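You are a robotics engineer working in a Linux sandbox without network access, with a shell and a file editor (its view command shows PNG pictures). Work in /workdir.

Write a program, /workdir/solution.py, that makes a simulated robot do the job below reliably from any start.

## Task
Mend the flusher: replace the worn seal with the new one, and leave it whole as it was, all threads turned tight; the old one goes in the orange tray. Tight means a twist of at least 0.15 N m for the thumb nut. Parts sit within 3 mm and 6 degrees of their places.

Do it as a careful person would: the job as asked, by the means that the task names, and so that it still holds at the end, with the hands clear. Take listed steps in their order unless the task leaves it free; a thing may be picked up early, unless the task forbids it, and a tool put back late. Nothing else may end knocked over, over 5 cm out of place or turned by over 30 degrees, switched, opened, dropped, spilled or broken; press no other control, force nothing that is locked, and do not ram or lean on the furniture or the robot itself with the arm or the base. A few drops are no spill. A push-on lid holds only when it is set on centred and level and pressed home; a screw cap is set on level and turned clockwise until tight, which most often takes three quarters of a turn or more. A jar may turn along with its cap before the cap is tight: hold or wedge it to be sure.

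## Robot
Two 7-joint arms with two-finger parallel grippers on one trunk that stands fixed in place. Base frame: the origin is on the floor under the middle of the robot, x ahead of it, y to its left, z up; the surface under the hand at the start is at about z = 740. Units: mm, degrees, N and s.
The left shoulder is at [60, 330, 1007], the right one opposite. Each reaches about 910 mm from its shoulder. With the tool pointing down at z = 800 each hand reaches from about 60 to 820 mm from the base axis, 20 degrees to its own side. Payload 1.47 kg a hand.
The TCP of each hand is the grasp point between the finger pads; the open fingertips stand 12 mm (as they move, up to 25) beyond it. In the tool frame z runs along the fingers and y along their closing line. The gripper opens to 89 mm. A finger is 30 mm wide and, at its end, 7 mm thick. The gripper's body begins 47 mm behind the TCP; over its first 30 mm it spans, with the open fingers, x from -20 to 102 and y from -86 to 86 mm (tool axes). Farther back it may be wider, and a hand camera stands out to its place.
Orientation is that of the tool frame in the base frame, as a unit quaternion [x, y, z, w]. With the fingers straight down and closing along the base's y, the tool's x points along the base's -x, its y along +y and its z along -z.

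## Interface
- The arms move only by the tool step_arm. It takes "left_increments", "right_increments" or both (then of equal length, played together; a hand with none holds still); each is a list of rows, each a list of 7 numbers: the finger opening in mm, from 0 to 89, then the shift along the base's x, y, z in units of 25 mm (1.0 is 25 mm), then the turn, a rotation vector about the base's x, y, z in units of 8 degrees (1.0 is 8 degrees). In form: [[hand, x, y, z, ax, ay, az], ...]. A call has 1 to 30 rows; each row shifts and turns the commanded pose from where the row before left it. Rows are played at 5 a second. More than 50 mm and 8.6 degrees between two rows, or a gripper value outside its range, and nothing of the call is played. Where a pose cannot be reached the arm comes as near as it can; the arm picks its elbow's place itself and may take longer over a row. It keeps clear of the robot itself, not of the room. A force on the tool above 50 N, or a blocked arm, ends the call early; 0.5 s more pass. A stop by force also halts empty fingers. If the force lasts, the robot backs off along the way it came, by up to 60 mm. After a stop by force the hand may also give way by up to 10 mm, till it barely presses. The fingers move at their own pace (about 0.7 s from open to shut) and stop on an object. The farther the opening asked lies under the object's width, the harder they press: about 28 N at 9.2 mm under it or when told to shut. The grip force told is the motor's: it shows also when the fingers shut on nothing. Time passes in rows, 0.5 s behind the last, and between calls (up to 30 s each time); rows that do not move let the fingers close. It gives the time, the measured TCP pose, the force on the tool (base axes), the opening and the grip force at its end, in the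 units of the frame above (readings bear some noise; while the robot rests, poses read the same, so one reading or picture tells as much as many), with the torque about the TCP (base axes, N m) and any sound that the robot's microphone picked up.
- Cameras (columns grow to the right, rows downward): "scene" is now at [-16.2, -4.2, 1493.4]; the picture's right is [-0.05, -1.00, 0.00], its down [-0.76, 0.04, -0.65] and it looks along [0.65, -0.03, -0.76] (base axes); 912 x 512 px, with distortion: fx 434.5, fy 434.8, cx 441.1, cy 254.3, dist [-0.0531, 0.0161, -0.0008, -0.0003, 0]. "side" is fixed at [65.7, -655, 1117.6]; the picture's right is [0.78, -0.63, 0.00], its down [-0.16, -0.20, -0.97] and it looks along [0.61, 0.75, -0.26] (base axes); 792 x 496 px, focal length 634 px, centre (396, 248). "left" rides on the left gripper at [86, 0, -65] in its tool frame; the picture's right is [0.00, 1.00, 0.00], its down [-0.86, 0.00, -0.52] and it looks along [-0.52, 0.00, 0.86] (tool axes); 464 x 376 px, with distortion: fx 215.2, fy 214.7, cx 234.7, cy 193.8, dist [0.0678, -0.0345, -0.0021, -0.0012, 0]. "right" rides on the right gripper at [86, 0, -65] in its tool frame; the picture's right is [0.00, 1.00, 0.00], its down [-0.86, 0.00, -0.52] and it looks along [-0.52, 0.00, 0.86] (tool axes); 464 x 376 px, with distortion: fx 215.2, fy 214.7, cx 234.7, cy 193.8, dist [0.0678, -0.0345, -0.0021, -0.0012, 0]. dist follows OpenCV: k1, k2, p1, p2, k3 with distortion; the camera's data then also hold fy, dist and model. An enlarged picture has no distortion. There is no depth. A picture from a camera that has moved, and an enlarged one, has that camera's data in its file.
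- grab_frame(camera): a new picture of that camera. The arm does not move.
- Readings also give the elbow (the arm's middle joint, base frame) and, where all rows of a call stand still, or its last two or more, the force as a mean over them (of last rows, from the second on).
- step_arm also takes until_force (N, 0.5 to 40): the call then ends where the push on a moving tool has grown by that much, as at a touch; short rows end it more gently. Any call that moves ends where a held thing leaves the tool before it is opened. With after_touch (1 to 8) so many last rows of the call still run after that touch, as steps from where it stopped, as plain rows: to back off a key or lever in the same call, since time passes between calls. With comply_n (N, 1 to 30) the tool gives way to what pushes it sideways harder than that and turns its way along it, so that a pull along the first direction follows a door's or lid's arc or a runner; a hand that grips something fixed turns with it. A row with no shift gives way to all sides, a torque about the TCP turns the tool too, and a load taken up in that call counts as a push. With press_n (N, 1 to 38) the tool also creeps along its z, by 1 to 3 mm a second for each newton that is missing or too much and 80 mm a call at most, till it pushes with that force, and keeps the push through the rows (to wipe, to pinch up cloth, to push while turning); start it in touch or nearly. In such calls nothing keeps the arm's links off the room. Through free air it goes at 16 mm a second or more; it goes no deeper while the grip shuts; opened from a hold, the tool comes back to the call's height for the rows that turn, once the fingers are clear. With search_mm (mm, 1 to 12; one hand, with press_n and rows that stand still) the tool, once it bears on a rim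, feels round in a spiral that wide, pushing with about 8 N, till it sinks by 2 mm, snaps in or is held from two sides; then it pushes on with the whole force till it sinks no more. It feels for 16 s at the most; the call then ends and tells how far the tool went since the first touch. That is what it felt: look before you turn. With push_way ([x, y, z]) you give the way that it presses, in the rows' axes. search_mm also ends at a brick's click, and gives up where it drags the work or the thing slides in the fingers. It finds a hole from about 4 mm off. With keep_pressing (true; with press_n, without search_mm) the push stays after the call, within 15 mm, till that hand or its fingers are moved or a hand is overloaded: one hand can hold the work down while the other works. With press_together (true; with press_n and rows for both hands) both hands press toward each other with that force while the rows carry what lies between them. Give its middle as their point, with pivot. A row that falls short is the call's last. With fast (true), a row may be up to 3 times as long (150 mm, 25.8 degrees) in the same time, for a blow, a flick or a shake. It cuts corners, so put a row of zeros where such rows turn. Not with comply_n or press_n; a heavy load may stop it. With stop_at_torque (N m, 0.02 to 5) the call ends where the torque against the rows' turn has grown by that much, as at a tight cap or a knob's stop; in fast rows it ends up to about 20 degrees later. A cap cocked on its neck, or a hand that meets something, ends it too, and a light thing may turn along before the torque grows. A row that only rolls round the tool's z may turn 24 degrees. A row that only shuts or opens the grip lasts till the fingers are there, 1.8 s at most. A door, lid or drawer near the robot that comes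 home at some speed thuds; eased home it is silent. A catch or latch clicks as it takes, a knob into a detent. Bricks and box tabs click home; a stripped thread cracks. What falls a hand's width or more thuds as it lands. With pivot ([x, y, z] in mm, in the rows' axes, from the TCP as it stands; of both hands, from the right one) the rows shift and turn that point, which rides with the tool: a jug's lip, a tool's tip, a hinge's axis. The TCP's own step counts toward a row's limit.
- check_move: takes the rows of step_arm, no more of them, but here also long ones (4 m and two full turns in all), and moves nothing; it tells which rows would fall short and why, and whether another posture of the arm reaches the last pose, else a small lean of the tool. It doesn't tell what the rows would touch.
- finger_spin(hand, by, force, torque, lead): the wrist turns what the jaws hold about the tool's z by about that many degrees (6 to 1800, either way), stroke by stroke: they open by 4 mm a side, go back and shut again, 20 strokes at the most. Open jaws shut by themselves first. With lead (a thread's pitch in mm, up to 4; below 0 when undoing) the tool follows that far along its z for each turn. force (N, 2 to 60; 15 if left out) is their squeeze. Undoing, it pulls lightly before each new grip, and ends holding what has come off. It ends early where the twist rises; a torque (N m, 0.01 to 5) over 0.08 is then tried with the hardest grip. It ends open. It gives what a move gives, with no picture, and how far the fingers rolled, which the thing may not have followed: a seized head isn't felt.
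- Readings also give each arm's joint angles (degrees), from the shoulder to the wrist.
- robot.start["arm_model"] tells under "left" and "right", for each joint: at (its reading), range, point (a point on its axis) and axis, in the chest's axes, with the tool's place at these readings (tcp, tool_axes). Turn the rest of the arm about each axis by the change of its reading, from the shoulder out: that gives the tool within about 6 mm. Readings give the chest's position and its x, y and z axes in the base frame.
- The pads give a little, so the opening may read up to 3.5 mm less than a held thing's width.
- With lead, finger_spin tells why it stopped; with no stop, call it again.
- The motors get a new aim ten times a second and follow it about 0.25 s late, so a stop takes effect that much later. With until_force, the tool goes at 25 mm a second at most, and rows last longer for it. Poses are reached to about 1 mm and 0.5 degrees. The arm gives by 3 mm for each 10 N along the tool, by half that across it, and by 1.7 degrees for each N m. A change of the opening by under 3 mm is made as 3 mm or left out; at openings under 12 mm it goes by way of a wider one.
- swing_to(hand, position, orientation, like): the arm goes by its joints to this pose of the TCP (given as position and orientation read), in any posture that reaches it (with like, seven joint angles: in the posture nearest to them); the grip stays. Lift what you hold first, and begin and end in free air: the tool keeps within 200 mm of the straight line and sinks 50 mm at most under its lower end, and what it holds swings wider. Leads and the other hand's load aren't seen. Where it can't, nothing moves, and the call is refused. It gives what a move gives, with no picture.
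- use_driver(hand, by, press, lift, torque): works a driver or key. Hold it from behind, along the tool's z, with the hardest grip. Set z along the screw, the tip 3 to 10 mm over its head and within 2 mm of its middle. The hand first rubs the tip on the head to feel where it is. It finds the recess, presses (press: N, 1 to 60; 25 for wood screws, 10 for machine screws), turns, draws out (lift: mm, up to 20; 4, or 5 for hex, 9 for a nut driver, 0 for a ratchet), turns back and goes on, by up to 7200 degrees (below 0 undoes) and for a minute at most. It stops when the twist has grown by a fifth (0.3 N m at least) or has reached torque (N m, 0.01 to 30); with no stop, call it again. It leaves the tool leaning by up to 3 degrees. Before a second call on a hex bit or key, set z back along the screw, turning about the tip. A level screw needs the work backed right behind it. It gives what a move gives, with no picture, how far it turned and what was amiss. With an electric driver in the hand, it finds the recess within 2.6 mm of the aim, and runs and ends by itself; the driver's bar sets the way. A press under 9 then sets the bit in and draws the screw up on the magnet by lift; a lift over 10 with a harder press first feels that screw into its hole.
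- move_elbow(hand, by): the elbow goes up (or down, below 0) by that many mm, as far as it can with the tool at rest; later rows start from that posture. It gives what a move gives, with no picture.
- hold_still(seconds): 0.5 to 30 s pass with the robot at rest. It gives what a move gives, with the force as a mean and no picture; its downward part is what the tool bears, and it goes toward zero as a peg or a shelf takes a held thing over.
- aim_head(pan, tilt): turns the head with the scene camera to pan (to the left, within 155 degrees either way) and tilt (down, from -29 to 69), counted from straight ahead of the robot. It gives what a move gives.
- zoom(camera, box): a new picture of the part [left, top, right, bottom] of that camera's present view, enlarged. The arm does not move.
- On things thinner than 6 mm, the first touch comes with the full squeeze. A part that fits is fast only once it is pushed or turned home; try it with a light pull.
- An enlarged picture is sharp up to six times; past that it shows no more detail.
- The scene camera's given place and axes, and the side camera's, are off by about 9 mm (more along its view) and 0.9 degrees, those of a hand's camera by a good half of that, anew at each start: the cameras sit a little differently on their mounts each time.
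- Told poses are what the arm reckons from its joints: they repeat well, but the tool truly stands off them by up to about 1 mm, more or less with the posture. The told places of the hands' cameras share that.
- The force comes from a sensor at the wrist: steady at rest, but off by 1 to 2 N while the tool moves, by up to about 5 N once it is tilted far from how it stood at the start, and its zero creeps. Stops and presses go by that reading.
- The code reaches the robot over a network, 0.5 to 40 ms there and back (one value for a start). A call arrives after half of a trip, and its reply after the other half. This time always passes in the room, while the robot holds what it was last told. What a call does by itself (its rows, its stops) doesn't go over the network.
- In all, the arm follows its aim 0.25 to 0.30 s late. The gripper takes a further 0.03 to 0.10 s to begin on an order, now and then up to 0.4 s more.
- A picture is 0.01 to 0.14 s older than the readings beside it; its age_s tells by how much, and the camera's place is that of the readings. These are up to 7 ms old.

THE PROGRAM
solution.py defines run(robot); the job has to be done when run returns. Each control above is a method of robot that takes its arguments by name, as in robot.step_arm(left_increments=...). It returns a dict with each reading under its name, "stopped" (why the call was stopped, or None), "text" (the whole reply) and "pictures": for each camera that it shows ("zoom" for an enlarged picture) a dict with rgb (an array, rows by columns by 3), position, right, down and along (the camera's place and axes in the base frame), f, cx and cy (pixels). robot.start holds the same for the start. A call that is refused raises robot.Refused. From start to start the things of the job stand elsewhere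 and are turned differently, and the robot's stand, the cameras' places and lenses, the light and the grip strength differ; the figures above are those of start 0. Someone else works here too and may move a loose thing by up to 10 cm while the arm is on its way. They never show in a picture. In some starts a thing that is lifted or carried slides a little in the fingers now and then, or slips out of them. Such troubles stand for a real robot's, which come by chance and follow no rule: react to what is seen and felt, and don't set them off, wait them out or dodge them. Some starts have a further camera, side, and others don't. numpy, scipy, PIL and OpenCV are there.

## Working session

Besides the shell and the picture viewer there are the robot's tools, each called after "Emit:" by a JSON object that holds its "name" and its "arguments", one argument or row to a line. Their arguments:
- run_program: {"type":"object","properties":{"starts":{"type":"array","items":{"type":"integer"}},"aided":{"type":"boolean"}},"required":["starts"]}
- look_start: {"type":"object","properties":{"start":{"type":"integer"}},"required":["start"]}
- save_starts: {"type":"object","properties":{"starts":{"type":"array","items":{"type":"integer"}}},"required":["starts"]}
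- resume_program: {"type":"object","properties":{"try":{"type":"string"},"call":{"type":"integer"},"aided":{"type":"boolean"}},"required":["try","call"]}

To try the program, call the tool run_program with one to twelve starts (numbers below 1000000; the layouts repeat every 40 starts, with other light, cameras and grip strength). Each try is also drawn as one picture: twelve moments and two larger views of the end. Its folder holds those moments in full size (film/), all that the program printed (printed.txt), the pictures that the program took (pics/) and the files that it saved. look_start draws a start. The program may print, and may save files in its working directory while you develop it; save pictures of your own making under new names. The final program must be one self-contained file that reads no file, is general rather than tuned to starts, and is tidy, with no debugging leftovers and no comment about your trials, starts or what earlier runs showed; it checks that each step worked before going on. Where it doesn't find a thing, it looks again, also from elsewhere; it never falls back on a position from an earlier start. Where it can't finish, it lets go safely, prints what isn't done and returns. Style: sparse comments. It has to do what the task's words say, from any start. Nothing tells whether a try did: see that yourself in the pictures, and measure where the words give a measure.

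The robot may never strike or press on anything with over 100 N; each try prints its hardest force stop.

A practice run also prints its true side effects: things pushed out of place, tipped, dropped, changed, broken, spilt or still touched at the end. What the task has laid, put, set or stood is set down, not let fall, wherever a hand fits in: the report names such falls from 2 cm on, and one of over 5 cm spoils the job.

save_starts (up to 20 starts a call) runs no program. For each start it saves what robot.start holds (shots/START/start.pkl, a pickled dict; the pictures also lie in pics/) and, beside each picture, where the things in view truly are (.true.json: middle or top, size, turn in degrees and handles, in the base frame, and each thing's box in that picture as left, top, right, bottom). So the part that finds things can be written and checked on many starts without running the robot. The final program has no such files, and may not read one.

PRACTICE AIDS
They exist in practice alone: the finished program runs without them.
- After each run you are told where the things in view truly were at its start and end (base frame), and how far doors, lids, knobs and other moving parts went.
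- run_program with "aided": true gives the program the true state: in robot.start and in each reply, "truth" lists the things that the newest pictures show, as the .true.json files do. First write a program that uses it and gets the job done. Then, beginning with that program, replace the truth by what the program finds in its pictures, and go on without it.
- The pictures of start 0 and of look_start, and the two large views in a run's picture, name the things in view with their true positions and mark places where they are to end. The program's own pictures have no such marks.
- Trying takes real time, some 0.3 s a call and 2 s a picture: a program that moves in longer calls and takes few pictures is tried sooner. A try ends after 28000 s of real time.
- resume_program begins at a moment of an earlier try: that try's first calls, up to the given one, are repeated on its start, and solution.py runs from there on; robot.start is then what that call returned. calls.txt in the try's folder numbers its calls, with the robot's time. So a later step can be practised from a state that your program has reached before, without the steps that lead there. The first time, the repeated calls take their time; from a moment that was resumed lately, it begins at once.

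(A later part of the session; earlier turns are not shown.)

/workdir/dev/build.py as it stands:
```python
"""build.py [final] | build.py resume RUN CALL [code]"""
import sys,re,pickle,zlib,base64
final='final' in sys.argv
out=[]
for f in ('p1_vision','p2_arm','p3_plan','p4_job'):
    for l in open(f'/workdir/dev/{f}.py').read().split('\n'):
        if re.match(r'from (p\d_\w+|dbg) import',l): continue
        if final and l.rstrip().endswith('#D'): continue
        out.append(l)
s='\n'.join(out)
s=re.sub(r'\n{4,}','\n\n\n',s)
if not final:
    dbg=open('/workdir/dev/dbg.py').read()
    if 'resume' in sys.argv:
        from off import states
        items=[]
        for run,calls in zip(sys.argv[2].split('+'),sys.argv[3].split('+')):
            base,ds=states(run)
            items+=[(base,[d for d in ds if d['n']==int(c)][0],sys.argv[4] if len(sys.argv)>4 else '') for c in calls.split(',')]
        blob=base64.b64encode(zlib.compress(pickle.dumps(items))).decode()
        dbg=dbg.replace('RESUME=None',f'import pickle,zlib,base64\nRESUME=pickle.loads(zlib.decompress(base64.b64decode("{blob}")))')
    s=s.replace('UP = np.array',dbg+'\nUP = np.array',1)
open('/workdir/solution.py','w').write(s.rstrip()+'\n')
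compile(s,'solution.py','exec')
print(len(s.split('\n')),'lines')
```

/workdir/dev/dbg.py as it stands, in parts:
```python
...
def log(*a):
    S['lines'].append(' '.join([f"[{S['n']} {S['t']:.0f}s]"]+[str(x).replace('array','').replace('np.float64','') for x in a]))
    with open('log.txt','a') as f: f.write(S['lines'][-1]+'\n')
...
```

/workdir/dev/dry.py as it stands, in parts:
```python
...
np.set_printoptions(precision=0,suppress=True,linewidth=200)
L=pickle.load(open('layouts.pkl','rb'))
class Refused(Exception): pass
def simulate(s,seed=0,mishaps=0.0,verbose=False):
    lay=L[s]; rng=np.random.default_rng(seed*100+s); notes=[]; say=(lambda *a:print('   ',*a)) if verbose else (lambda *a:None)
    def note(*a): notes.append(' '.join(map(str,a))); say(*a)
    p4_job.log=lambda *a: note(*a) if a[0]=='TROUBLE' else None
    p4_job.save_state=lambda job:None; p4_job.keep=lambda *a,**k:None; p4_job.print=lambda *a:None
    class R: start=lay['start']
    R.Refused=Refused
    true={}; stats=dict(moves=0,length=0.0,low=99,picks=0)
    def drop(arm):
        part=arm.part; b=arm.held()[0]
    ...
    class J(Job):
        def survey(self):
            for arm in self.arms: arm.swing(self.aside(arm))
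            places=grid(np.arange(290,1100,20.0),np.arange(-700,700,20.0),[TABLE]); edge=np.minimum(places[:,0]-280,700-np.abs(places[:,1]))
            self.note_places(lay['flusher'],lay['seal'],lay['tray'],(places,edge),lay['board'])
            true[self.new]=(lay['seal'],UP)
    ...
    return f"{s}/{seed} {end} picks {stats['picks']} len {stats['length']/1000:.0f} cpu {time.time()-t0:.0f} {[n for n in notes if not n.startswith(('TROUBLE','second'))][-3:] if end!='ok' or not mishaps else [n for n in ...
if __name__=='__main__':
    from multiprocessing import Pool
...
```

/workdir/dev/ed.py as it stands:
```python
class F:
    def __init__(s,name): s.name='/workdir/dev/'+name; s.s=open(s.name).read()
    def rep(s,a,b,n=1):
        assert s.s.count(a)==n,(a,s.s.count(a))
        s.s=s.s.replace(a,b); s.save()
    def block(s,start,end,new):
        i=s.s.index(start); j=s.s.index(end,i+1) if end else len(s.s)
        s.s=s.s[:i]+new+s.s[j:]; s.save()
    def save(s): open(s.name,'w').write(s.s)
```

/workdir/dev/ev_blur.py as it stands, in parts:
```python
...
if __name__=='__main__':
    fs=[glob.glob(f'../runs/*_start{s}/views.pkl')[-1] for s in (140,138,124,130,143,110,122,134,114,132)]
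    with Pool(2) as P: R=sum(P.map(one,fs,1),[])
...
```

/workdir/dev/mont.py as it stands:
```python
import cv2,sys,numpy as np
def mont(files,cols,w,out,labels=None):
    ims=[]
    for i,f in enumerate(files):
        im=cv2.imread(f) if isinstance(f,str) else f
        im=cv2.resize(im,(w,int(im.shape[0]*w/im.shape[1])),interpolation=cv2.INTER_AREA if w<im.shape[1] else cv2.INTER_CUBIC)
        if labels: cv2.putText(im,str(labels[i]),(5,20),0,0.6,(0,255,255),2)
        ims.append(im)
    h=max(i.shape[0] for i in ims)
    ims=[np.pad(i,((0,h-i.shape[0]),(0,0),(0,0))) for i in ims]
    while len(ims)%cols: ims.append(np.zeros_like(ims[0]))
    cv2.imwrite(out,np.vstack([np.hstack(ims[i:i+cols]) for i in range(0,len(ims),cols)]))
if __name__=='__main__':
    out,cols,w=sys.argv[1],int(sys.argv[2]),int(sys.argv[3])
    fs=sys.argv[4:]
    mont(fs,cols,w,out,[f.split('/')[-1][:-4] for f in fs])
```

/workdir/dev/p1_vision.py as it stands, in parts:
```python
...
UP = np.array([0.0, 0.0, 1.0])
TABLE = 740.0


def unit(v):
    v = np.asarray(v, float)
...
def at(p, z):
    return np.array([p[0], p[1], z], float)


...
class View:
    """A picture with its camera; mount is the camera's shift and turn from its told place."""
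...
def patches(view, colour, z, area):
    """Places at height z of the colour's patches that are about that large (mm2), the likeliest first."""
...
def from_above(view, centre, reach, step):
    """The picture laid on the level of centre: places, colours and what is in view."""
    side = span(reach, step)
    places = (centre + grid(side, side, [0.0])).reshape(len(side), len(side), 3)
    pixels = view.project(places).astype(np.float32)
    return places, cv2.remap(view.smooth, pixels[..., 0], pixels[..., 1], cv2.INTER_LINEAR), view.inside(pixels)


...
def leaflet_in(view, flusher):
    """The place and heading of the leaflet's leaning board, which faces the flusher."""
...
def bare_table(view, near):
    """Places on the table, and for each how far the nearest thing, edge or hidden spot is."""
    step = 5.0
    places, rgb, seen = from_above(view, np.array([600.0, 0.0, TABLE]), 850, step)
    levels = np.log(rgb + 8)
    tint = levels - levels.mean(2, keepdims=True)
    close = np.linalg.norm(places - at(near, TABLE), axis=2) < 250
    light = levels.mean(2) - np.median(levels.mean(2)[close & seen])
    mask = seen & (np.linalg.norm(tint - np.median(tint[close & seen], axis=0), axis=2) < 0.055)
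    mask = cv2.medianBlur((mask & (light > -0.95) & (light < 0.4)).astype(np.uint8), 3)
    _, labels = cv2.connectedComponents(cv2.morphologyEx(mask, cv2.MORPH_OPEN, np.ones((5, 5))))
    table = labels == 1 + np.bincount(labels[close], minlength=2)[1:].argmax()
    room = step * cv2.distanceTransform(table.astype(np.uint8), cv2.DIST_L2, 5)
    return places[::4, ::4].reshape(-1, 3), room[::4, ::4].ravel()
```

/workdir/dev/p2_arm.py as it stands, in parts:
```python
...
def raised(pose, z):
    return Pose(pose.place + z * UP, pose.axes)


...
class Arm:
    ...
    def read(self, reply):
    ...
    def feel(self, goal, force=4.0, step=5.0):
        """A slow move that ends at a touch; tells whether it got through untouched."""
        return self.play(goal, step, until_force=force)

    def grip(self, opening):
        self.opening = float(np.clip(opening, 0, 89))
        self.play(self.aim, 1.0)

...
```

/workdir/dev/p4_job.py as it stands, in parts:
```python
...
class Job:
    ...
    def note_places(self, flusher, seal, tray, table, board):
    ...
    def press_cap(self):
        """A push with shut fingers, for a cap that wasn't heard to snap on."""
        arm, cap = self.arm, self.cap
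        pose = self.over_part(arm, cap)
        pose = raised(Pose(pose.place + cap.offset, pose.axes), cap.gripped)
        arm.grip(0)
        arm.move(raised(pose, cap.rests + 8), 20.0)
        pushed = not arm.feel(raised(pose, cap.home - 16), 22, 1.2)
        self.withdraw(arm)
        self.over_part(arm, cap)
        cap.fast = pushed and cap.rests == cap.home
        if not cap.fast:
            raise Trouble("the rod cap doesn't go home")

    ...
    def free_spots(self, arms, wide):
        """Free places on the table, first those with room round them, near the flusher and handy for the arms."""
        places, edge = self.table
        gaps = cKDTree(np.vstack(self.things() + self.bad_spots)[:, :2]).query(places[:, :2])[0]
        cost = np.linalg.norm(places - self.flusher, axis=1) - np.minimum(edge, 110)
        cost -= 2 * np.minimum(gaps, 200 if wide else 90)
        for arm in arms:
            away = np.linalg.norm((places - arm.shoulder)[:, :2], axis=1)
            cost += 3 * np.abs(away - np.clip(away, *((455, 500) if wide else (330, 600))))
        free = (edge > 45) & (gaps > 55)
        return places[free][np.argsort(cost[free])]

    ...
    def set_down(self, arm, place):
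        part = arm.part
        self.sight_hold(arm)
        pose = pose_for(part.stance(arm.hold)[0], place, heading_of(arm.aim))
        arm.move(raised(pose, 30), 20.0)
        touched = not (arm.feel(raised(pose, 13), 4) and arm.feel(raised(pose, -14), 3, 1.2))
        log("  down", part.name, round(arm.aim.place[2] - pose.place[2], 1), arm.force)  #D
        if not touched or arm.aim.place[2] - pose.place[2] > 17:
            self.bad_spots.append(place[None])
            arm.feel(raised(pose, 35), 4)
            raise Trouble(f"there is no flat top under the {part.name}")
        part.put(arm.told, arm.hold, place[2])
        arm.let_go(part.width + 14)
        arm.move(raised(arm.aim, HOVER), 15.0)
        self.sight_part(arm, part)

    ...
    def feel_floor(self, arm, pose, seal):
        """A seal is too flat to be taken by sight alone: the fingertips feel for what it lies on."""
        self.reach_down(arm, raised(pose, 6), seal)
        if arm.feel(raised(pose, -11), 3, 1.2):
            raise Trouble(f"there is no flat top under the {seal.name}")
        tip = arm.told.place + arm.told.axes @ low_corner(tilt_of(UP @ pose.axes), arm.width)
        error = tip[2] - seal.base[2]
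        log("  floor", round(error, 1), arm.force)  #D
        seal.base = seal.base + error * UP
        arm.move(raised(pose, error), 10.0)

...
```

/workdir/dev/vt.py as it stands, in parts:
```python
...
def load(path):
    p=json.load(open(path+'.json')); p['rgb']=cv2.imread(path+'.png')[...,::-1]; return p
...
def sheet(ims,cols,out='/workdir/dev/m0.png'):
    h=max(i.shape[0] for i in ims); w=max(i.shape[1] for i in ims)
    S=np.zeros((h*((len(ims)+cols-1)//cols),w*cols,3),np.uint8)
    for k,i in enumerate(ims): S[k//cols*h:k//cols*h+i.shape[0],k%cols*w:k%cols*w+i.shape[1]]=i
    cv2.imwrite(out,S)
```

View /workdir/dev/m0.png

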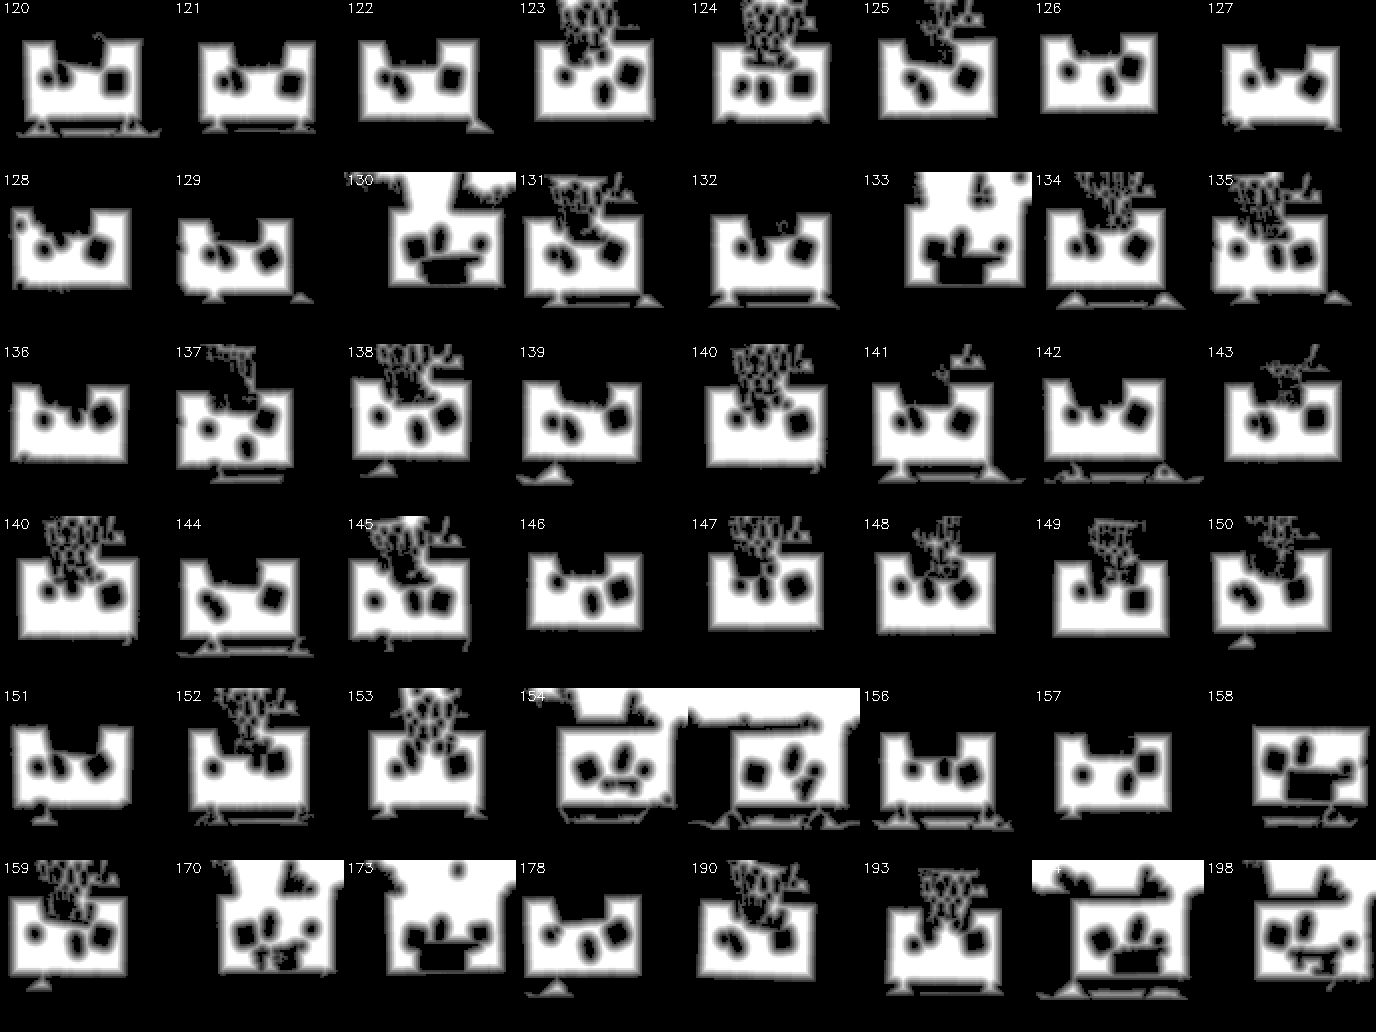

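```bash
cd /workdir/dev; ls ../runs/050_start194/pics | head -5; cat > ev_table.py <<'EOF'
import sys
from vt import *
from p1_vision import *
import p1_vision
def bare2(view, near):
    step = 5.0
    places, rgb, seen = from_above(view, np.array([600.0, 0.0, TABLE]), 850, step)
    levels = np.log(rgb + 8)
    tint = levels - levels.mean(2, keepdims=True)
    close = np.linalg.norm(places - at(near, TABLE), axis=2) < 250
    light = levels.mean(2) - np.median(levels.mean(2)[close & seen])
    mask = seen & (np.linalg.norm(tint - np.median(tint[close & seen], axis=0), axis=2) < 0.055)
    mask &= (light > -0.95) & (light < 0.4) & (places[..., 0] > 250)
    mask &= cv2.morphologyEx(cv2.blur(light, (3, 3)), cv2.MORPH_GRADIENT, np.ones((4, 4))) < G
    mask = cv2.morphologyEx(cv2.medianBlur(mask.astype(np.uint8), 3), cv2.MORPH_OPEN, np.ones((K, K)))
    _, labels = cv2.connectedComponents(mask, connectivity=4)
    table = labels == 1 + np.bincount(labels[close], minlength=2)[1:].argmax()
    room = step * cv2.distanceTransform(table.astype(np.uint8), cv2.DIST_L2, 5)
    return room, rgb
G,K=float(sys.argv[1]),int(sys.argv[2])
ims=[]
for s in eval(sys.argv[3]):
    d=sorted(glob.glob(f'../runs/*_start{s}'))[-1]
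    f=[x for x in sorted(glob.glob(d+'/pics/*_scene.json')) if '000_' not in x][0][:-5]
    v=View(load(f)); fl=patches(v,'blue',TABLE+80,4300)[0]
    room,rgb=bare2(v,fl); im=rgb[...,::-1].astype(np.uint8).copy()
    for t,c in((0,(0,0,255)),(45,(0,200,0))):
        cv2.drawContours(im,cv2.findContours((room>t).astype(np.uint8),cv2.RETR_LIST,cv2.CHAIN_APPROX_NONE)[0],-1,c,1)
    im=np.ascontiguousarray(im[::-1,::-1][50:300]); cv2.putText(im,str(s),(2,14),0,0.5,(255,0,255),2); ims.append(im)
sheet(ims,6)
EOF
python3 ev_table.py 0.1 9 '[130,133,154,155,158,170,173,194,198,120,123,124,128,131,132,135,137,138,141,144,145,153,156,193]'
```

```text
000_left.json
000_left.png
000_right.json
000_right.png
000_scene.json
```

View /workdir/dev/m0.png

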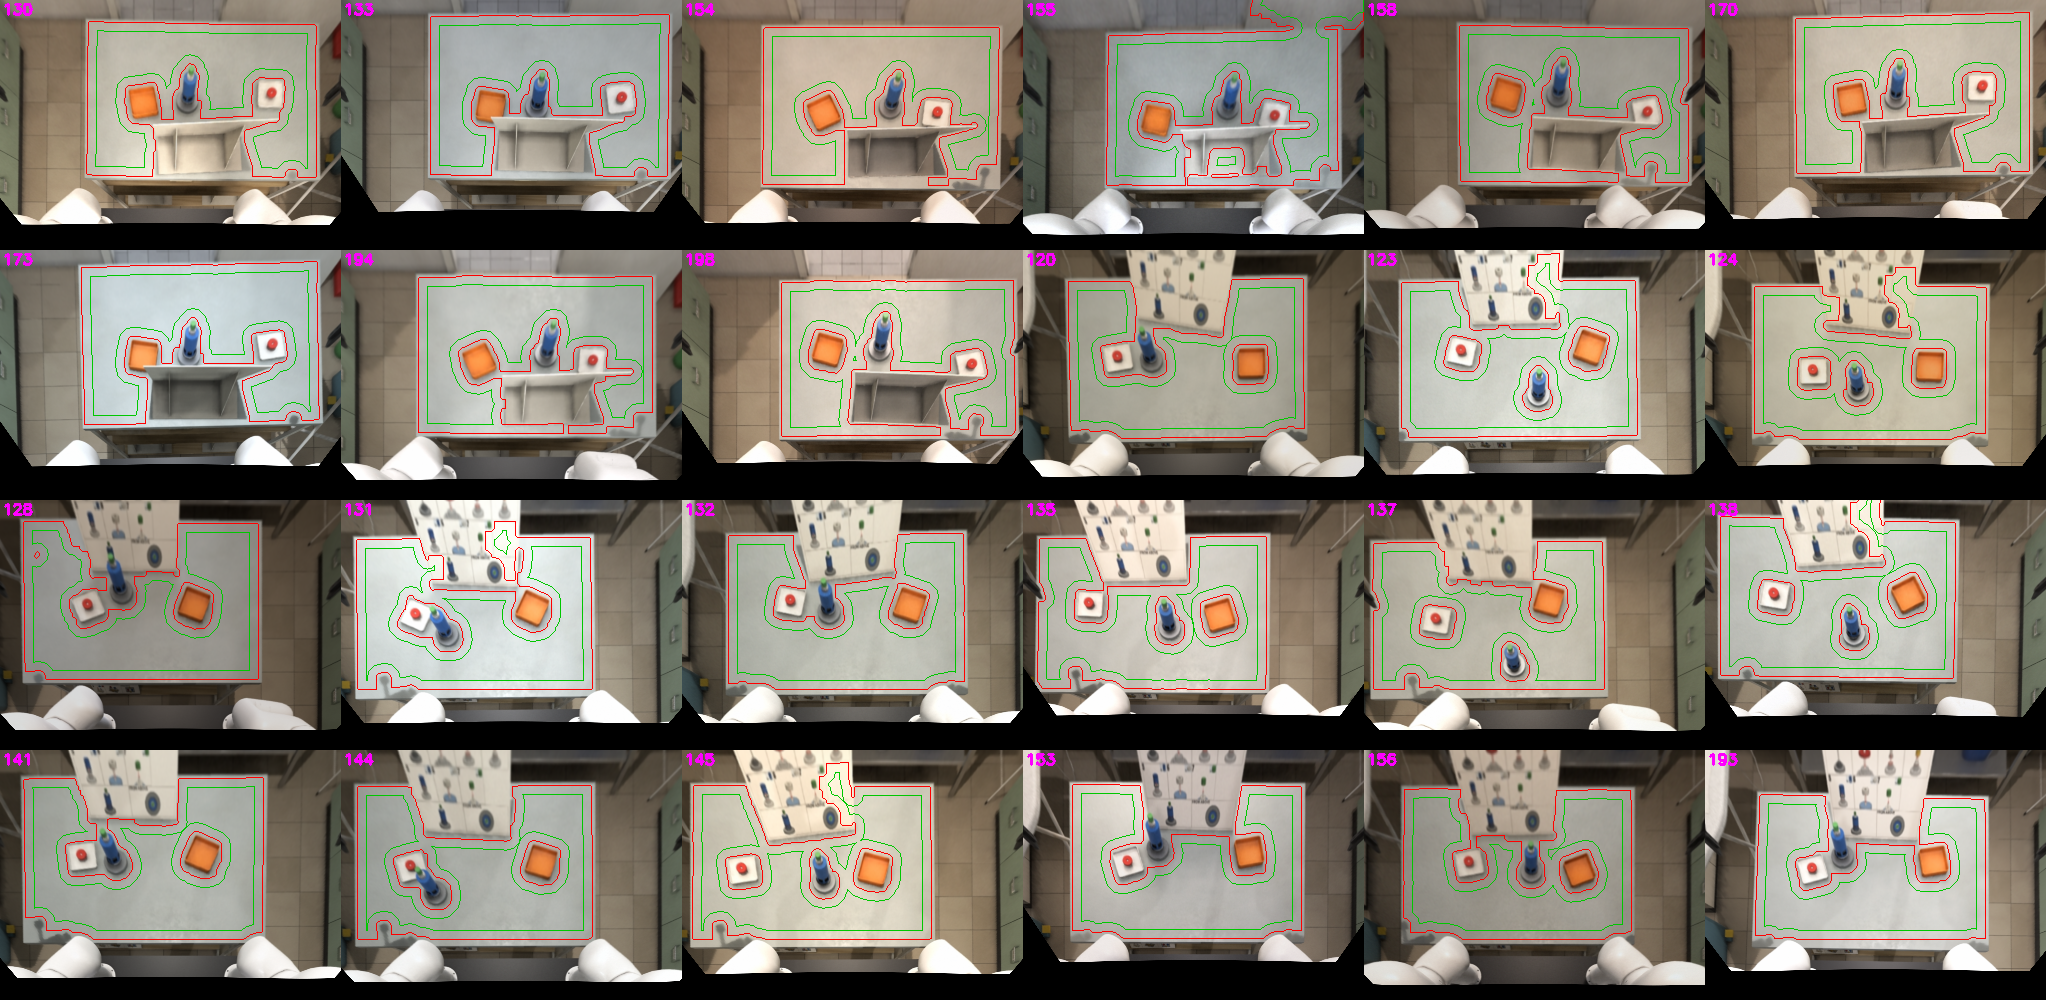

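```bash
cd /workdir/dev; cat > /tmp/e10.py <<'EOF'
from ed import F
f=F('p1_vision.py')
f.rep('''    mask = cv2.medianBlur((mask & (light > -0.95) & (light < 0.4)).astype(np.uint8), 3)
    _, labels = cv2.connectedComponents(cv2.morphologyEx(mask, cv2.MORPH_OPEN, np.ones((5, 5))))
''','''    mask &= (light > -0.95) & (light < 0.4) & (places[..., 0] > STAND)
    mask &= cv2.morphologyEx(cv2.blur(light, (3, 3)), cv2.MORPH_GRADIENT, np.ones((4, 4))) < 0.1
    mask = cv2.morphologyEx(cv2.medianBlur(mask.astype(np.uint8), 3), cv2.MORPH_OPEN, np.ones((9, 9)))
    _, labels = cv2.connectedComponents(mask, connectivity=4)
''')
f.rep('''TABLE = 740.0
''','''TABLE = 740.0
# how far the robot's own stand reaches ahead
STAND = 250.0
''')
f=F('p4_job.py')
f.rep('''(edge > 45) & (gaps > 55)''','''(edge > 38) & (gaps > 55)''')
EOF
PYTHONPATH=. python3 /tmp/e10.py
cat > mk_real.py <<'EOF'
from vt import *
from p1_vision import *
from multiprocessing import Pool
def one(d):
    try: f=[x for x in sorted(glob.glob(d+'/pics/*_scene.json')) if '000_' not in x][0][:-5]
    except IndexError: return
    v=View(load(f)); fl=patches(v,'blue',TABLE+80,4300)
    if fl: return int(d.split('_start')[1]),(bare_table(v,fl[0]),leaflet_in(v,fl[0]))
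if __name__=='__main__':
    ds=sorted(glob.glob('../runs/02[4567]_start*')+glob.glob('../runs/04[789]_*')+glob.glob('../runs/05*'))
    with Pool(2) as P: R=dict(filter(None,P.map(one,ds,1)))
    pickle.dump(R,open('real.pkl','wb')); print(len(R),sorted(R),[s for s in R if R[s][1] is None])
    print(sorted((int((t[1]>38).sum()),s) for s,(t,b) in R.items())[:8])
EOF
export OMP_NUM_THREADS=1; python3 mk_real.py
python3 - <<'EOF'
s=open('dry.py').read()
s=s.replace("L=pickle.load(open('layouts.pkl','rb'))","L=pickle.load(open('layouts.pkl','rb')); REAL=pickle.load(open('real.pkl','rb'))")
s=s.replace("lay=L[s];","lay=L[s%40];")
s=s.replace("            self.note_places(lay['flusher'],lay['seal'],lay['tray'],(places,edge),lay['board'])","            table,board=REAL.get(s,((places,edge),lay['board']))\n            self.note_places(lay['flusher'],lay['seal'],lay['tray'],table,board)")
open('dry.py','w').write(s)
EOF
timeout 480 python3 dry.py '[s for s in sorted(REAL) if s%40 in (10,13,34,35,38)]'
```

```text
75 [50, 53, 54, 62, 63, 66, 67, 68, 71, 72, 76, 79, 80, 81, 82, 83, 85, 86, 90, 91, 96, 98, 99, 100, 103, 105, 110, 114, 120, 121, 122, 123, 124, 125, 126, 127, 128, 129, 130, 131, 132, 133, 134, 135, 136, 137, 138, 139, 140, 141, 142, 143, 144, 145, 146, 147, 148, 149, 150, 151, 152, 153, 154, 155, 156, 157, 158, 159, 170, 173, 178, 190, 193, 194, 198] []
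[(1033, 158), (1050, 129), (1059, 82), (1073, 98), (1073, 198), (1078, 105), (1081, 53), (1087, 135)]
50/0 ok picks 12 len 14 cpu 2 []
53/0 ok picks 12 len 14 cpu 4 []
90/0 ok picks 12 len 16 cpu 4 []
114/0 ok picks 13 len 18 cpu 9 []
130/0 ok picks 12 len 14 cpu 3 []
133/0 ok picks 12 len 14 cpu 2 []
154/0 ok picks 12 len 15 cpu 3 []
155/0 ok picks 12 len 15 cpu 2 []
158/0 ok picks 12 len 14 cpu 2 []
170/0 ok picks 12 len 14 cpu 3 []
173/0 ok picks 12 len 14 cpu 2 []
194/0 ok picks 13 len 18 cpu 5 []
198/0 ok picks 12 len 14 cpu 2 []
```

```bash
cd /workdir/dev; export OMP_NUM_THREADS=1; python3 dry.py 194 | head -16; python3 dry.py 154 | head -14; timeout 500 python3 dry.py '[s for s in sorted(REAL) if s%40 not in (10,13,34,35,38)]' | awk '$2!="ok" || $4!=12'
```

```text
    grip right rod cap [ 662. -174.  876.] tilt 0 swing 0
    down right rod cap [630. -50. 740.] [ 0.  0. 10.]
    grip right thumb nut [ 662. -174.  858.] tilt 0 swing 0
    down right thumb nut [ 470. -510.  740.] [ 0.  0. 10.]
    grip right valve cage [ 662. -174.  775.] tilt 0 swing 0
    down right valve cage [ 730. -270.  740.] [ 0.  0. 10.]
    grip right float [ 662. -174.  812.] tilt 0 swing 0
    down right float [ 490. -610.  740.] [ 0.  0. 10.]
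    grip right lift tube [ 662. -174.  796.] tilt 0 swing 0
    down right lift tube [ 370. -510.  740.] [ 0.  0. 10.]
    grip right worn seal [ 662. -174.  790.] tilt 34 swing 65
    down right worn seal [470. 230. 740.] [ 0.  0. 10.]
    second arm
    grip left worn seal [470. 230. 740.] tilt 38 swing -40
    down left worn seal [627. 151. 744.] [ 0.  0. 10.]
    grip right new seal [ 633. -403.  754.] tilt 34 swing 40
    grip right rod cap [ 662. -174.  876.] tilt 0 swing 0
    down right rod cap [610. -70. 740.] [ 0.  0. 10.]
    grip right thumb nut [ 662. -174.  858.] tilt 0 swing 0
    down right thumb nut [ 470. -550.  740.] [ 0.  0. 10.]
    grip right valve cage [ 662. -174.  775.] tilt 0 swing 0
    down right valve cage [470. 110. 740.] [ 0.  0. 10.]
    grip right float [ 662. -174.  812.] tilt 0 swing 0
    down right float [670. -30. 740.] [ 0.  0. 10.]
    grip right lift tube [ 662. -174.  796.] tilt 0 swing 0
    down right lift tube [370. 190. 740.] [ 0.  0. 10.]
    second arm
    grip left worn seal [ 662. -174.  790.] tilt 34 swing -20
    down left worn seal [627. 151. 744.] [ 0.  0. 10.]
    grip right new seal [ 633. -403.  754.] tilt 44 swing 65
```

```bash
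cd /workdir/dev; cat > /tmp/e11.py <<'EOF'
from ed import F
f=F('p2_arm.py')
f.rep('''    def grip(self, opening):
''','''    def touch(self, goal, force, step=1.2):
        """Tells whether the hand met something on the way; the end of its reach doesn't count."""
        return not self.feel(goal, force, step) and self.stopped != "fell short"

    def grip(self, opening):
''')
f=F('p4_job.py')
f.rep('''        touched = not (arm.feel(raised(pose, 13), 4) and arm.feel(raised(pose, -14), 3, 1.2))
''','''        touched = arm.touch(raised(pose, 13), 4, 5.0) or arm.touch(raised(pose, -14), 3)
''')
f.rep('''        if arm.feel(raised(pose, -11), 3, 1.2):
''','''        if not arm.touch(raised(pose, -11), 3):
''')
f.rep('''        pushed = not arm.feel(raised(pose, cap.home - 16), 22, 1.2)
''','''        pushed = arm.touch(raised(pose, cap.home - 16), 22)
''')
EOF
PYTHONPATH=. python3 /tmp/e11.py; OMP_NUM_THREADS=1 python3 dry.py '[120,194]'; python3 build.py
```

```text
120/0 ok picks 12 len 11 cpu 2 []
194/0 ok picks 13 len 18 cpu 6 []
1752 lines
```

Emit:
{"name": "run_program", "arguments": {
  "starts": [194,234,274,235,238,210,213,201,208,217,222,224]
}}

```text
start 194: the program ran to its end; ended at 1072 s after 518 calls; force stops 0; side effects: none; picture: runs/051_start194/film.png
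truly, at the start (base frame, mm): valve seat middle [662.0, -174.0, 813.0], turned 117.0 degrees; new seal middle [633.0, -403.0, 757.0], turned 84.0 degrees; valve cage middle [662.0, -174.0, 816.0], turned 117.0 degrees; thumb nut middle [662.0, -174.0, 864.0], turned 117.0 degrees; rod cap middle [662.0, -174.0, 884.0], turned 117.0 degrees; worn seal middle [662.0, -174.0, 793.0], turned 117.0 degrees; orange tray top [627.0, 151.0, 744.0], turned 116.0 degrees; flusher leaflet middle [422.0, -182.0, 873.0], turned 92.0 degrees; spares tray middle [633.0, -403.0, 749.0], turned 84.0 degrees
truly, at the end (base frame, mm): valve seat middle [662.0, -174.0, 813.0], turned 117.0 degrees; new seal middle [662.0, -175.0, 793.0], turned 130.0 degrees; valve cage middle [663.0, -174.0, 816.0], turned 115.0 degrees; thumb nut middle [662.0, -174.0, 864.0], turned 107.0 degrees; rod cap middle [662.0, -174.0, 884.0], turned 119.0 degrees; worn seal middle [630.0, 154.0, 747.0], turned -29.0 degrees; orange tray top [627.0, 151.0, 744.0], turned 116.0 degrees
The thumb nut is tight at 0.32 N m.

start 234: the program ran to its end; ended at 1044 s after 499 calls; force stops 0; side effects: none; picture: runs/051_start234/film.png
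truly, at the start (base frame, mm): valve seat middle [662.0, -174.0, 813.0], turned 117.0 degrees; new seal middle [633.0, -403.0, 757.0], turned 84.0 degrees; valve cage middle [662.0, -174.0, 816.0], turned 117.0 degrees; thumb nut middle [662.0, -174.0, 864.0], turned 117.0 degrees; rod cap middle [662.0, -174.0, 884.0], turned 117.0 degrees; worn seal middle [662.0, -174.0, 793.0], turned 117.0 degrees; orange tray top [627.0, 151.0, 744.0], turned 116.0 degrees; flusher leaflet middle [422.0, -182.0, 873.0], turned 92.0 degrees; scrap tray middle [627.0, 151.0, 752.0], turned 116.0 degrees
truly, at the end (base frame, mm): valve seat middle [662.0, -174.0, 813.0], turned 115.0 degrees; new seal middle [662.0, -174.0, 793.0], turned 104.0 degrees; valve cage middle [662.0, -174.0, 816.0], turned 114.0 degrees; thumb nut middle [662.0, -174.0, 864.0], turned 110.0 degrees; rod cap middle [662.0, -174.0, 884.0], turned 121.0 degrees; worn seal middle [627.0, 154.0, 747.0], turned 166.0 degrees; orange tray top [627.0, 151.0, 744.0], turned 116.0 degrees; flusher leaflet middle [422.0, -182.0, 873.0], turned 92.0 degrees
The thumb nut is tight at 0.32 N m.

start 274: the program ran to its end; ended at 1018 s after 488 calls; force stops 0; side effects: none; picture: runs/051_start274/film.png
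truly, at the start (base frame, mm): valve seat middle [662.0, -174.0, 813.0], turned 117.0 degrees; new seal middle [633.0, -403.0, 757.0], turned 84.0 degrees; valve cage middle [662.0, -174.0, 816.0], turned 117.0 degrees; thumb nut middle [662.0, -174.0, 864.0], turned 117.0 degrees; rod cap middle [662.0, -174.0, 884.0], turned 117.0 degrees; worn seal middle [662.0, -174.0, 793.0], turned 117.0 degrees; orange tray top [627.0, 151.0, 744.0], turned 116.0 degrees; flusher leaflet middle [422.0, -182.0, 873.0], turned 92.0 degrees; spares tray middle [633.0, -403.0, 749.0], turned 84.0 degrees
truly, at the end (base frame, mm): valve seat middle [662.0, -174.0, 813.0], turned 117.0 degrees; new seal middle [662.0, -175.0, 793.0], turned 105.0 degrees; valve cage middle [663.0, -174.0, 816.0], turned 117.0 degrees; thumb nut middle [662.0, -174.0, 864.0], turned 106.0 degrees; rod cap middle [662.0, -174.0, 884.0], turned 118.0 degrees; worn seal middle [628.0, 154.0, 747.0], turned 139.0 degrees; orange tray top [627.0, 151.0, 744.0], turned 116.0 degrees; flusher leaflet middle [422.0, -182.0, 873.0], turned 92.0 degrees
The thumb nut is tight at 0.31 N m.

start 235: the program ran to its end; ended at 1006 s after 479 calls; force stops 0; side effects: none; picture: runs/051_start235/film.png
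truly, at the start (base frame, mm): valve seat middle [664.0, -158.0, 813.0], turned 113.0 degrees; new seal middle [619.0, -388.0, 757.0], turned 74.0 degrees; lift tube middle [664.0, -158.0, 823.0], turned 113.0 degrees; valve cage middle [664.0, -158.0, 816.0], turned 113.0 degrees; thumb nut middle [664.0, -158.0, 864.0], turned 113.0 degrees; rod cap middle [664.0, -158.0, 884.0], turned 113.0 degrees; worn seal middle [664.0, -158.0, 793.0], turned 113.0 degrees; orange tray top [600.0, 199.0, 744.0], turned 77.0 degrees; flusher leaflet middle [420.0, -157.0, 873.0], turned 92.0 degrees; spares tray middle [619.0, -388.0, 749.0], turned 74.0 degrees; scrap tray middle [600.0, 199.0, 752.0], turned 77.0 degrees
truly, at the end (base frame, mm): valve seat middle [664.0, -158.0, 813.0], turned 113.0 degrees; new seal middle [664.0, -159.0, 793.0], turned 71.0 degrees; lift tube middle [664.0, -158.0, 823.0], turned 114.0 degrees; valve cage middle [665.0, -158.0, 816.0], turned 113.0 degrees; thumb nut middle [664.0, -158.0, 864.0], turned 109.0 degrees; rod cap middle [664.0, -158.0, 884.0], turned 114.0 degrees; worn seal middle [602.0, 203.0, 747.0], turned 112.0 degrees; orange tray top [600.0, 199.0, 744.0], turned 77.0 degrees; flusher leaflet middle [420.0, -157.0, 873.0], turned 92.0 degrees
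The thumb nut is tight at 0.34 N m.

start 238: the program ran to its end; ended at 1021 s after 486 calls; force stops 0; side effects: none; picture: runs/051_start238/film.png
truly, at the start (base frame, mm): valve seat middle [709.0, -134.0, 813.0], turned 49.0 degrees; new seal middle [628.0, -584.0, 757.0], turned 102.0 degrees; valve cage middle [709.0, -134.0, 816.0], turned 49.0 degrees; thumb nut middle [709.0, -134.0, 864.0], turned 49.0 degrees; rod cap middle [709.0, -134.0, 884.0], turned 49.0 degrees; worn seal middle [709.0, -134.0, 793.0], turned 49.0 degrees; orange tray top [702.0, 121.0, 744.0], turned 74.0 degrees; flusher leaflet middle [435.0, -219.0, 873.0], turned 88.0 degrees
truly, at the end (base frame, mm): valve seat middle [709.0, -134.0, 813.0], turned 48.0 degrees; new seal middle [709.0, -134.0, 793.0], turned 121.0 degrees; valve cage middle [710.0, -134.0, 816.0], turned 141.0 degrees; thumb nut middle [709.0, -134.0, 864.0], turned 41.0 degrees; rod cap middle [709.0, -134.0, 884.0], turned 50.0 degrees; worn seal middle [704.0, 123.0, 747.0], turned 70.0 degrees; orange tray top [702.0, 121.0, 744.0], turned 74.0 degrees; flusher leaflet middle [435.0, -219.0, 873.0], turned 88.0 degrees
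Trying again: the valve cage isn't where it was.
The thumb nut is tight at 0.30 N m.

start 210: the program ran to its end; ended at 1032 s after 474 calls; force stops 0; side effects: none; picture: runs/051_start210/film.png
truly, at the start (base frame, mm): valve seat middle [699.0, -96.0, 813.0], turned 108.0 degrees; new seal middle [742.0, -518.0, 757.0], turned 88.0 degrees; valve cage middle [699.0, -96.0, 816.0], turned 108.0 degrees; thumb nut middle [699.0, -96.0, 864.0], turned 108.0 degrees; rod cap middle [699.0, -96.0, 884.0], turned 108.0 degrees; worn seal middle [699.0, -96.0, 793.0], turned 108.0 degrees; orange tray top [686.0, 121.0, 744.0], turned 100.0 degrees; flusher leaflet middle [443.0, -158.0, 873.0], turned 93.0 degrees
truly, at the end (base frame, mm): valve seat middle [699.0, -97.0, 813.0], turned 107.0 degrees; new seal middle [700.0, -96.0, 793.0], turned 142.0 degrees; valve cage middle [699.0, -96.0, 816.0], turned 106.0 degrees; thumb nut middle [699.0, -97.0, 864.0], turned 108.0 degrees; rod cap middle [699.0, -97.0, 884.0], turned 108.0 degrees; worn seal middle [688.0, 126.0, 747.0], turned 124.0 degrees; orange tray top [687.0, 121.0, 744.0], turned 100.0 degrees; flusher leaflet middle [443.0, -158.0, 873.0], turned 93.0 degrees
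Trying again: the float isn't in the hand.
The thumb nut is tight at 0.34 N m.

start 213: the program ran to its end; ended at 1046 s after 484 calls; force stops 0; side effects: none; picture: runs/051_start213/film.png
truly, at the start (base frame, mm): valve seat middle [656.0, -115.0, 813.0], turned 146.0 degrees; new seal middle [699.0, -522.0, 757.0], turned 97.0 degrees; valve cage middle [656.0, -115.0, 816.0], turned 146.0 degrees; thumb nut middle [656.0, -115.0, 864.0], turned 146.0 degrees; rod cap middle [656.0, -115.0, 884.0], turned 146.0 degrees; worn seal middle [656.0, -115.0, 793.0], turned 146.0 degrees; orange tray top [653.0, 106.0, 744.0], turned 81.0 degrees; flusher leaflet middle [447.0, -141.0, 873.0], turned 89.0 degrees
truly, at the end (base frame, mm): valve seat middle [656.0, -115.0, 813.0], turned 146.0 degrees; new seal middle [656.0, -116.0, 793.0], turned 157.0 degrees; valve cage middle [657.0, -116.0, 816.0], turned 63.0 degrees; thumb nut middle [656.0, -115.0, 864.0], turned 132.0 degrees; rod cap middle [656.0, -115.0, 884.0], turned 146.0 degrees; worn seal middle [655.0, 109.0, 747.0], turned -168.0 degrees; orange tray top [653.0, 106.0, 744.0], turned 81.0 degrees
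Trying again: the valve cage isn't in the hand.
The thumb nut is tight at 0.33 N m.

start 201: the program ran to its end; ended at 948 s after 459 calls; force stops 0; side effects: none; picture: runs/051_start201/film.png
truly, at the start (base frame, mm): valve seat middle [580.0, 204.0, 813.0], turned -86.0 degrees; new seal middle [621.0, 349.0, 757.0], turned -99.0 degrees; valve cage middle [580.0, 204.0, 816.0], turned -86.0 degrees; thumb nut middle [580.0, 204.0, 864.0], turned -86.0 degrees; rod cap middle [580.0, 204.0, 884.0], turned -86.0 degrees; worn seal middle [580.0, 204.0, 793.0], turned -86.0 degrees; orange tray top [597.0, -309.0, 744.0], turned -98.0 degrees; spares tray middle [621.0, 349.0, 749.0], turned -99.0 degrees
truly, at the end (base frame, mm): valve seat middle [580.0, 204.0, 813.0], turned -86.0 degrees; valve cage middle [580.0, 205.0, 816.0], turned -88.0 degrees; thumb nut middle [580.0, 204.0, 864.0], turned -90.0 degrees; rod cap middle [580.0, 204.0, 884.0], turned -87.0 degrees; worn seal middle [597.0, -307.0, 747.0], turned -122.0 degrees; orange tray top [596.0, -309.0, 744.0], turned -98.0 degrees
The thumb nut is tight at 0.32 N m.

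start 208: the program ran to its end; ended at 947 s after 454 calls; force stops 0; side effects: none; picture: runs/051_start208/film.png
truly, at the start (base frame, mm): valve seat middle [718.0, 231.0, 813.0], turned -94.0 degrees; new seal middle [652.0, 395.0, 757.0], turned -68.0 degrees; lift tube middle [718.0, 231.0, 823.0], turned -94.0 degrees; valve cage middle [718.0, 231.0, 816.0], turned -94.0 degrees; thumb nut middle [718.0, 231.0, 864.0], turned -94.0 degrees; rod cap middle [718.0, 231.0, 884.0], turned -94.0 degrees; worn seal middle [718.0, 231.0, 793.0], turned -94.0 degrees; orange tray top [652.0, -124.0, 744.0], turned -111.0 degrees
truly, at the end (base frame, mm): valve seat middle [717.0, 231.0, 813.0], turned -96.0 degrees; new seal middle [718.0, 231.0, 793.0], turned -83.0 degrees; lift tube middle [718.0, 231.0, 823.0], turned -96.0 degrees; valve cage middle [718.0, 231.0, 816.0], turned -92.0 degrees; thumb nut middle [717.0, 231.0, 864.0], turned -98.0 degrees; rod cap middle [717.0, 231.0, 884.0], turned -93.0 degrees; worn seal middle [652.0, -122.0, 747.0], turned -102.0 degrees; orange tray top [652.0, -125.0, 744.0], turned -111.0 degrees
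The thumb nut is tight at 0.31 N m.

start 217: the program ran to its end; ended at 928 s after 446 calls; force stops 0; side effects: none; picture: runs/051_start217/film.png
truly, at the start (base frame, mm): valve seat middle [384.0, 101.0, 813.0], turned -138.0 degrees; new seal middle [619.0, 488.0, 757.0], turned -100.0 degrees; valve cage middle [384.0, 101.0, 816.0], turned -138.0 degrees; thumb nut middle [384.0, 101.0, 864.0], turned -138.0 degrees; rod cap middle [384.0, 101.0, 884.0], turned -138.0 degrees; worn seal middle [384.0, 101.0, 793.0], turned -138.0 degrees; orange tray top [704.0, -72.0, 744.0], turned -108.0 degrees; scrap tray middle [704.0, -72.0, 752.0], turned -108.0 degrees
truly, at the end (base frame, mm): valve seat middle [384.0, 101.0, 813.0], turned -138.0 degrees; new seal middle [384.0, 101.0, 793.0], turned -150.0 degrees; valve cage middle [384.0, 102.0, 816.0], turned -137.0 degrees; thumb nut middle [384.0, 101.0, 864.0], turned -140.0 degrees; rod cap middle [384.0, 101.0, 884.0], turned -141.0 degrees; worn seal middle [704.0, -69.0, 747.0], turned -137.0 degrees; orange tray top [704.0, -73.0, 744.0], turned -108.0 degrees
The thumb nut is tight at 0.30 N m.

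start 222: the program ran to its end; ended at 942 s after 436 calls; force stops 0; side effects: none; picture: runs/051_start222/film.png
truly, at the start (base frame, mm): valve seat middle [707.0, 188.0, 813.0], turned -131.0 degrees; new seal middle [716.0, 431.0, 757.0], turned -89.0 degrees; valve cage middle [707.0, 188.0, 816.0], turned -131.0 degrees; thumb nut middle [707.0, 188.0, 864.0], turned -131.0 degrees; rod cap middle [707.0, 188.0, 884.0], turned -131.0 degrees; worn seal middle [707.0, 188.0, 793.0], turned -131.0 degrees; orange tray top [710.0, -184.0, 744.0], turned -115.0 degrees
truly, at the end (base frame, mm): valve seat middle [707.0, 189.0, 813.0], turned -133.0 degrees; new seal middle [707.0, 189.0, 793.0], turned -113.0 degrees; valve cage middle [707.0, 189.0, 816.0], turned -137.0 degrees; thumb nut middle [707.0, 189.0, 864.0], turned -138.0 degrees; rod cap middle [707.0, 189.0, 884.0], turned -131.0 degrees; worn seal middle [712.0, -181.0, 747.0], turned -155.0 degrees; orange tray top [711.0, -184.0, 744.0], turned -115.0 degrees
The thumb nut is tight at 0.33 N m.

start 224: the program ran to its end; ended at 952 s after 465 calls; force stops 0; side effects: none; picture: runs/051_start224/film.png
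truly, at the start (base frame, mm): valve seat middle [484.0, 371.0, 813.0], turned -115.0 degrees; new seal middle [615.0, 489.0, 757.0], turned -75.0 degrees; valve cage middle [484.0, 371.0, 816.0], turned -115.0 degrees; thumb nut middle [484.0, 371.0, 864.0], turned -115.0 degrees; rod cap middle [484.0, 371.0, 884.0], turned -115.0 degrees; worn seal middle [484.0, 371.0, 793.0], turned -115.0 degrees; orange tray top [627.0, -147.0, 744.0], turned -108.0 degrees; spares tray middle [615.0, 489.0, 749.0], turned -75.0 degrees
truly, at the end (base frame, mm): valve seat middle [484.0, 371.0, 813.0], turned -115.0 degrees; new seal middle [483.0, 370.0, 793.0], turned -46.0 degrees; valve cage middle [484.0, 371.0, 816.0], turned -115.0 degrees; thumb nut middle [484.0, 371.0, 864.0], turned -120.0 degrees; rod cap middle [484.0, 371.0, 884.0], turned -114.0 degrees; worn seal middle [628.0, -143.0, 747.0], turned -158.0 degrees; orange tray top [628.0, -147.0, 744.0], turned -108.0 degrees
The thumb nut is tight at 0.31 N m.
```

```bash
cd /workdir/dev; python3 build.py final; wc /workdir/solution.py; awk 'length>120' /workdir/solution.py | head; grep -n -E '#D|log\(|keep\(|err\b|truth|open\(|\.save|imwrite' /workdir/solution.py; grep "level new seal" /workdir/runs/051_start201/log.txt
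```

```text
1646 lines
 1645  9499 80376 /workdir/solution.py
348:            misfit = abs(np.log(stats[i, 4] / view.scale(place) ** 2 / area))
409:    levels = np.log(rgb + 8)
1443:        self.lower_and_open(arm)
1446:    def lower_and_open(self, arm):
[238 524s]   level new seal 0.87 0.87 [-0.4  0.1 -0.2] home
```

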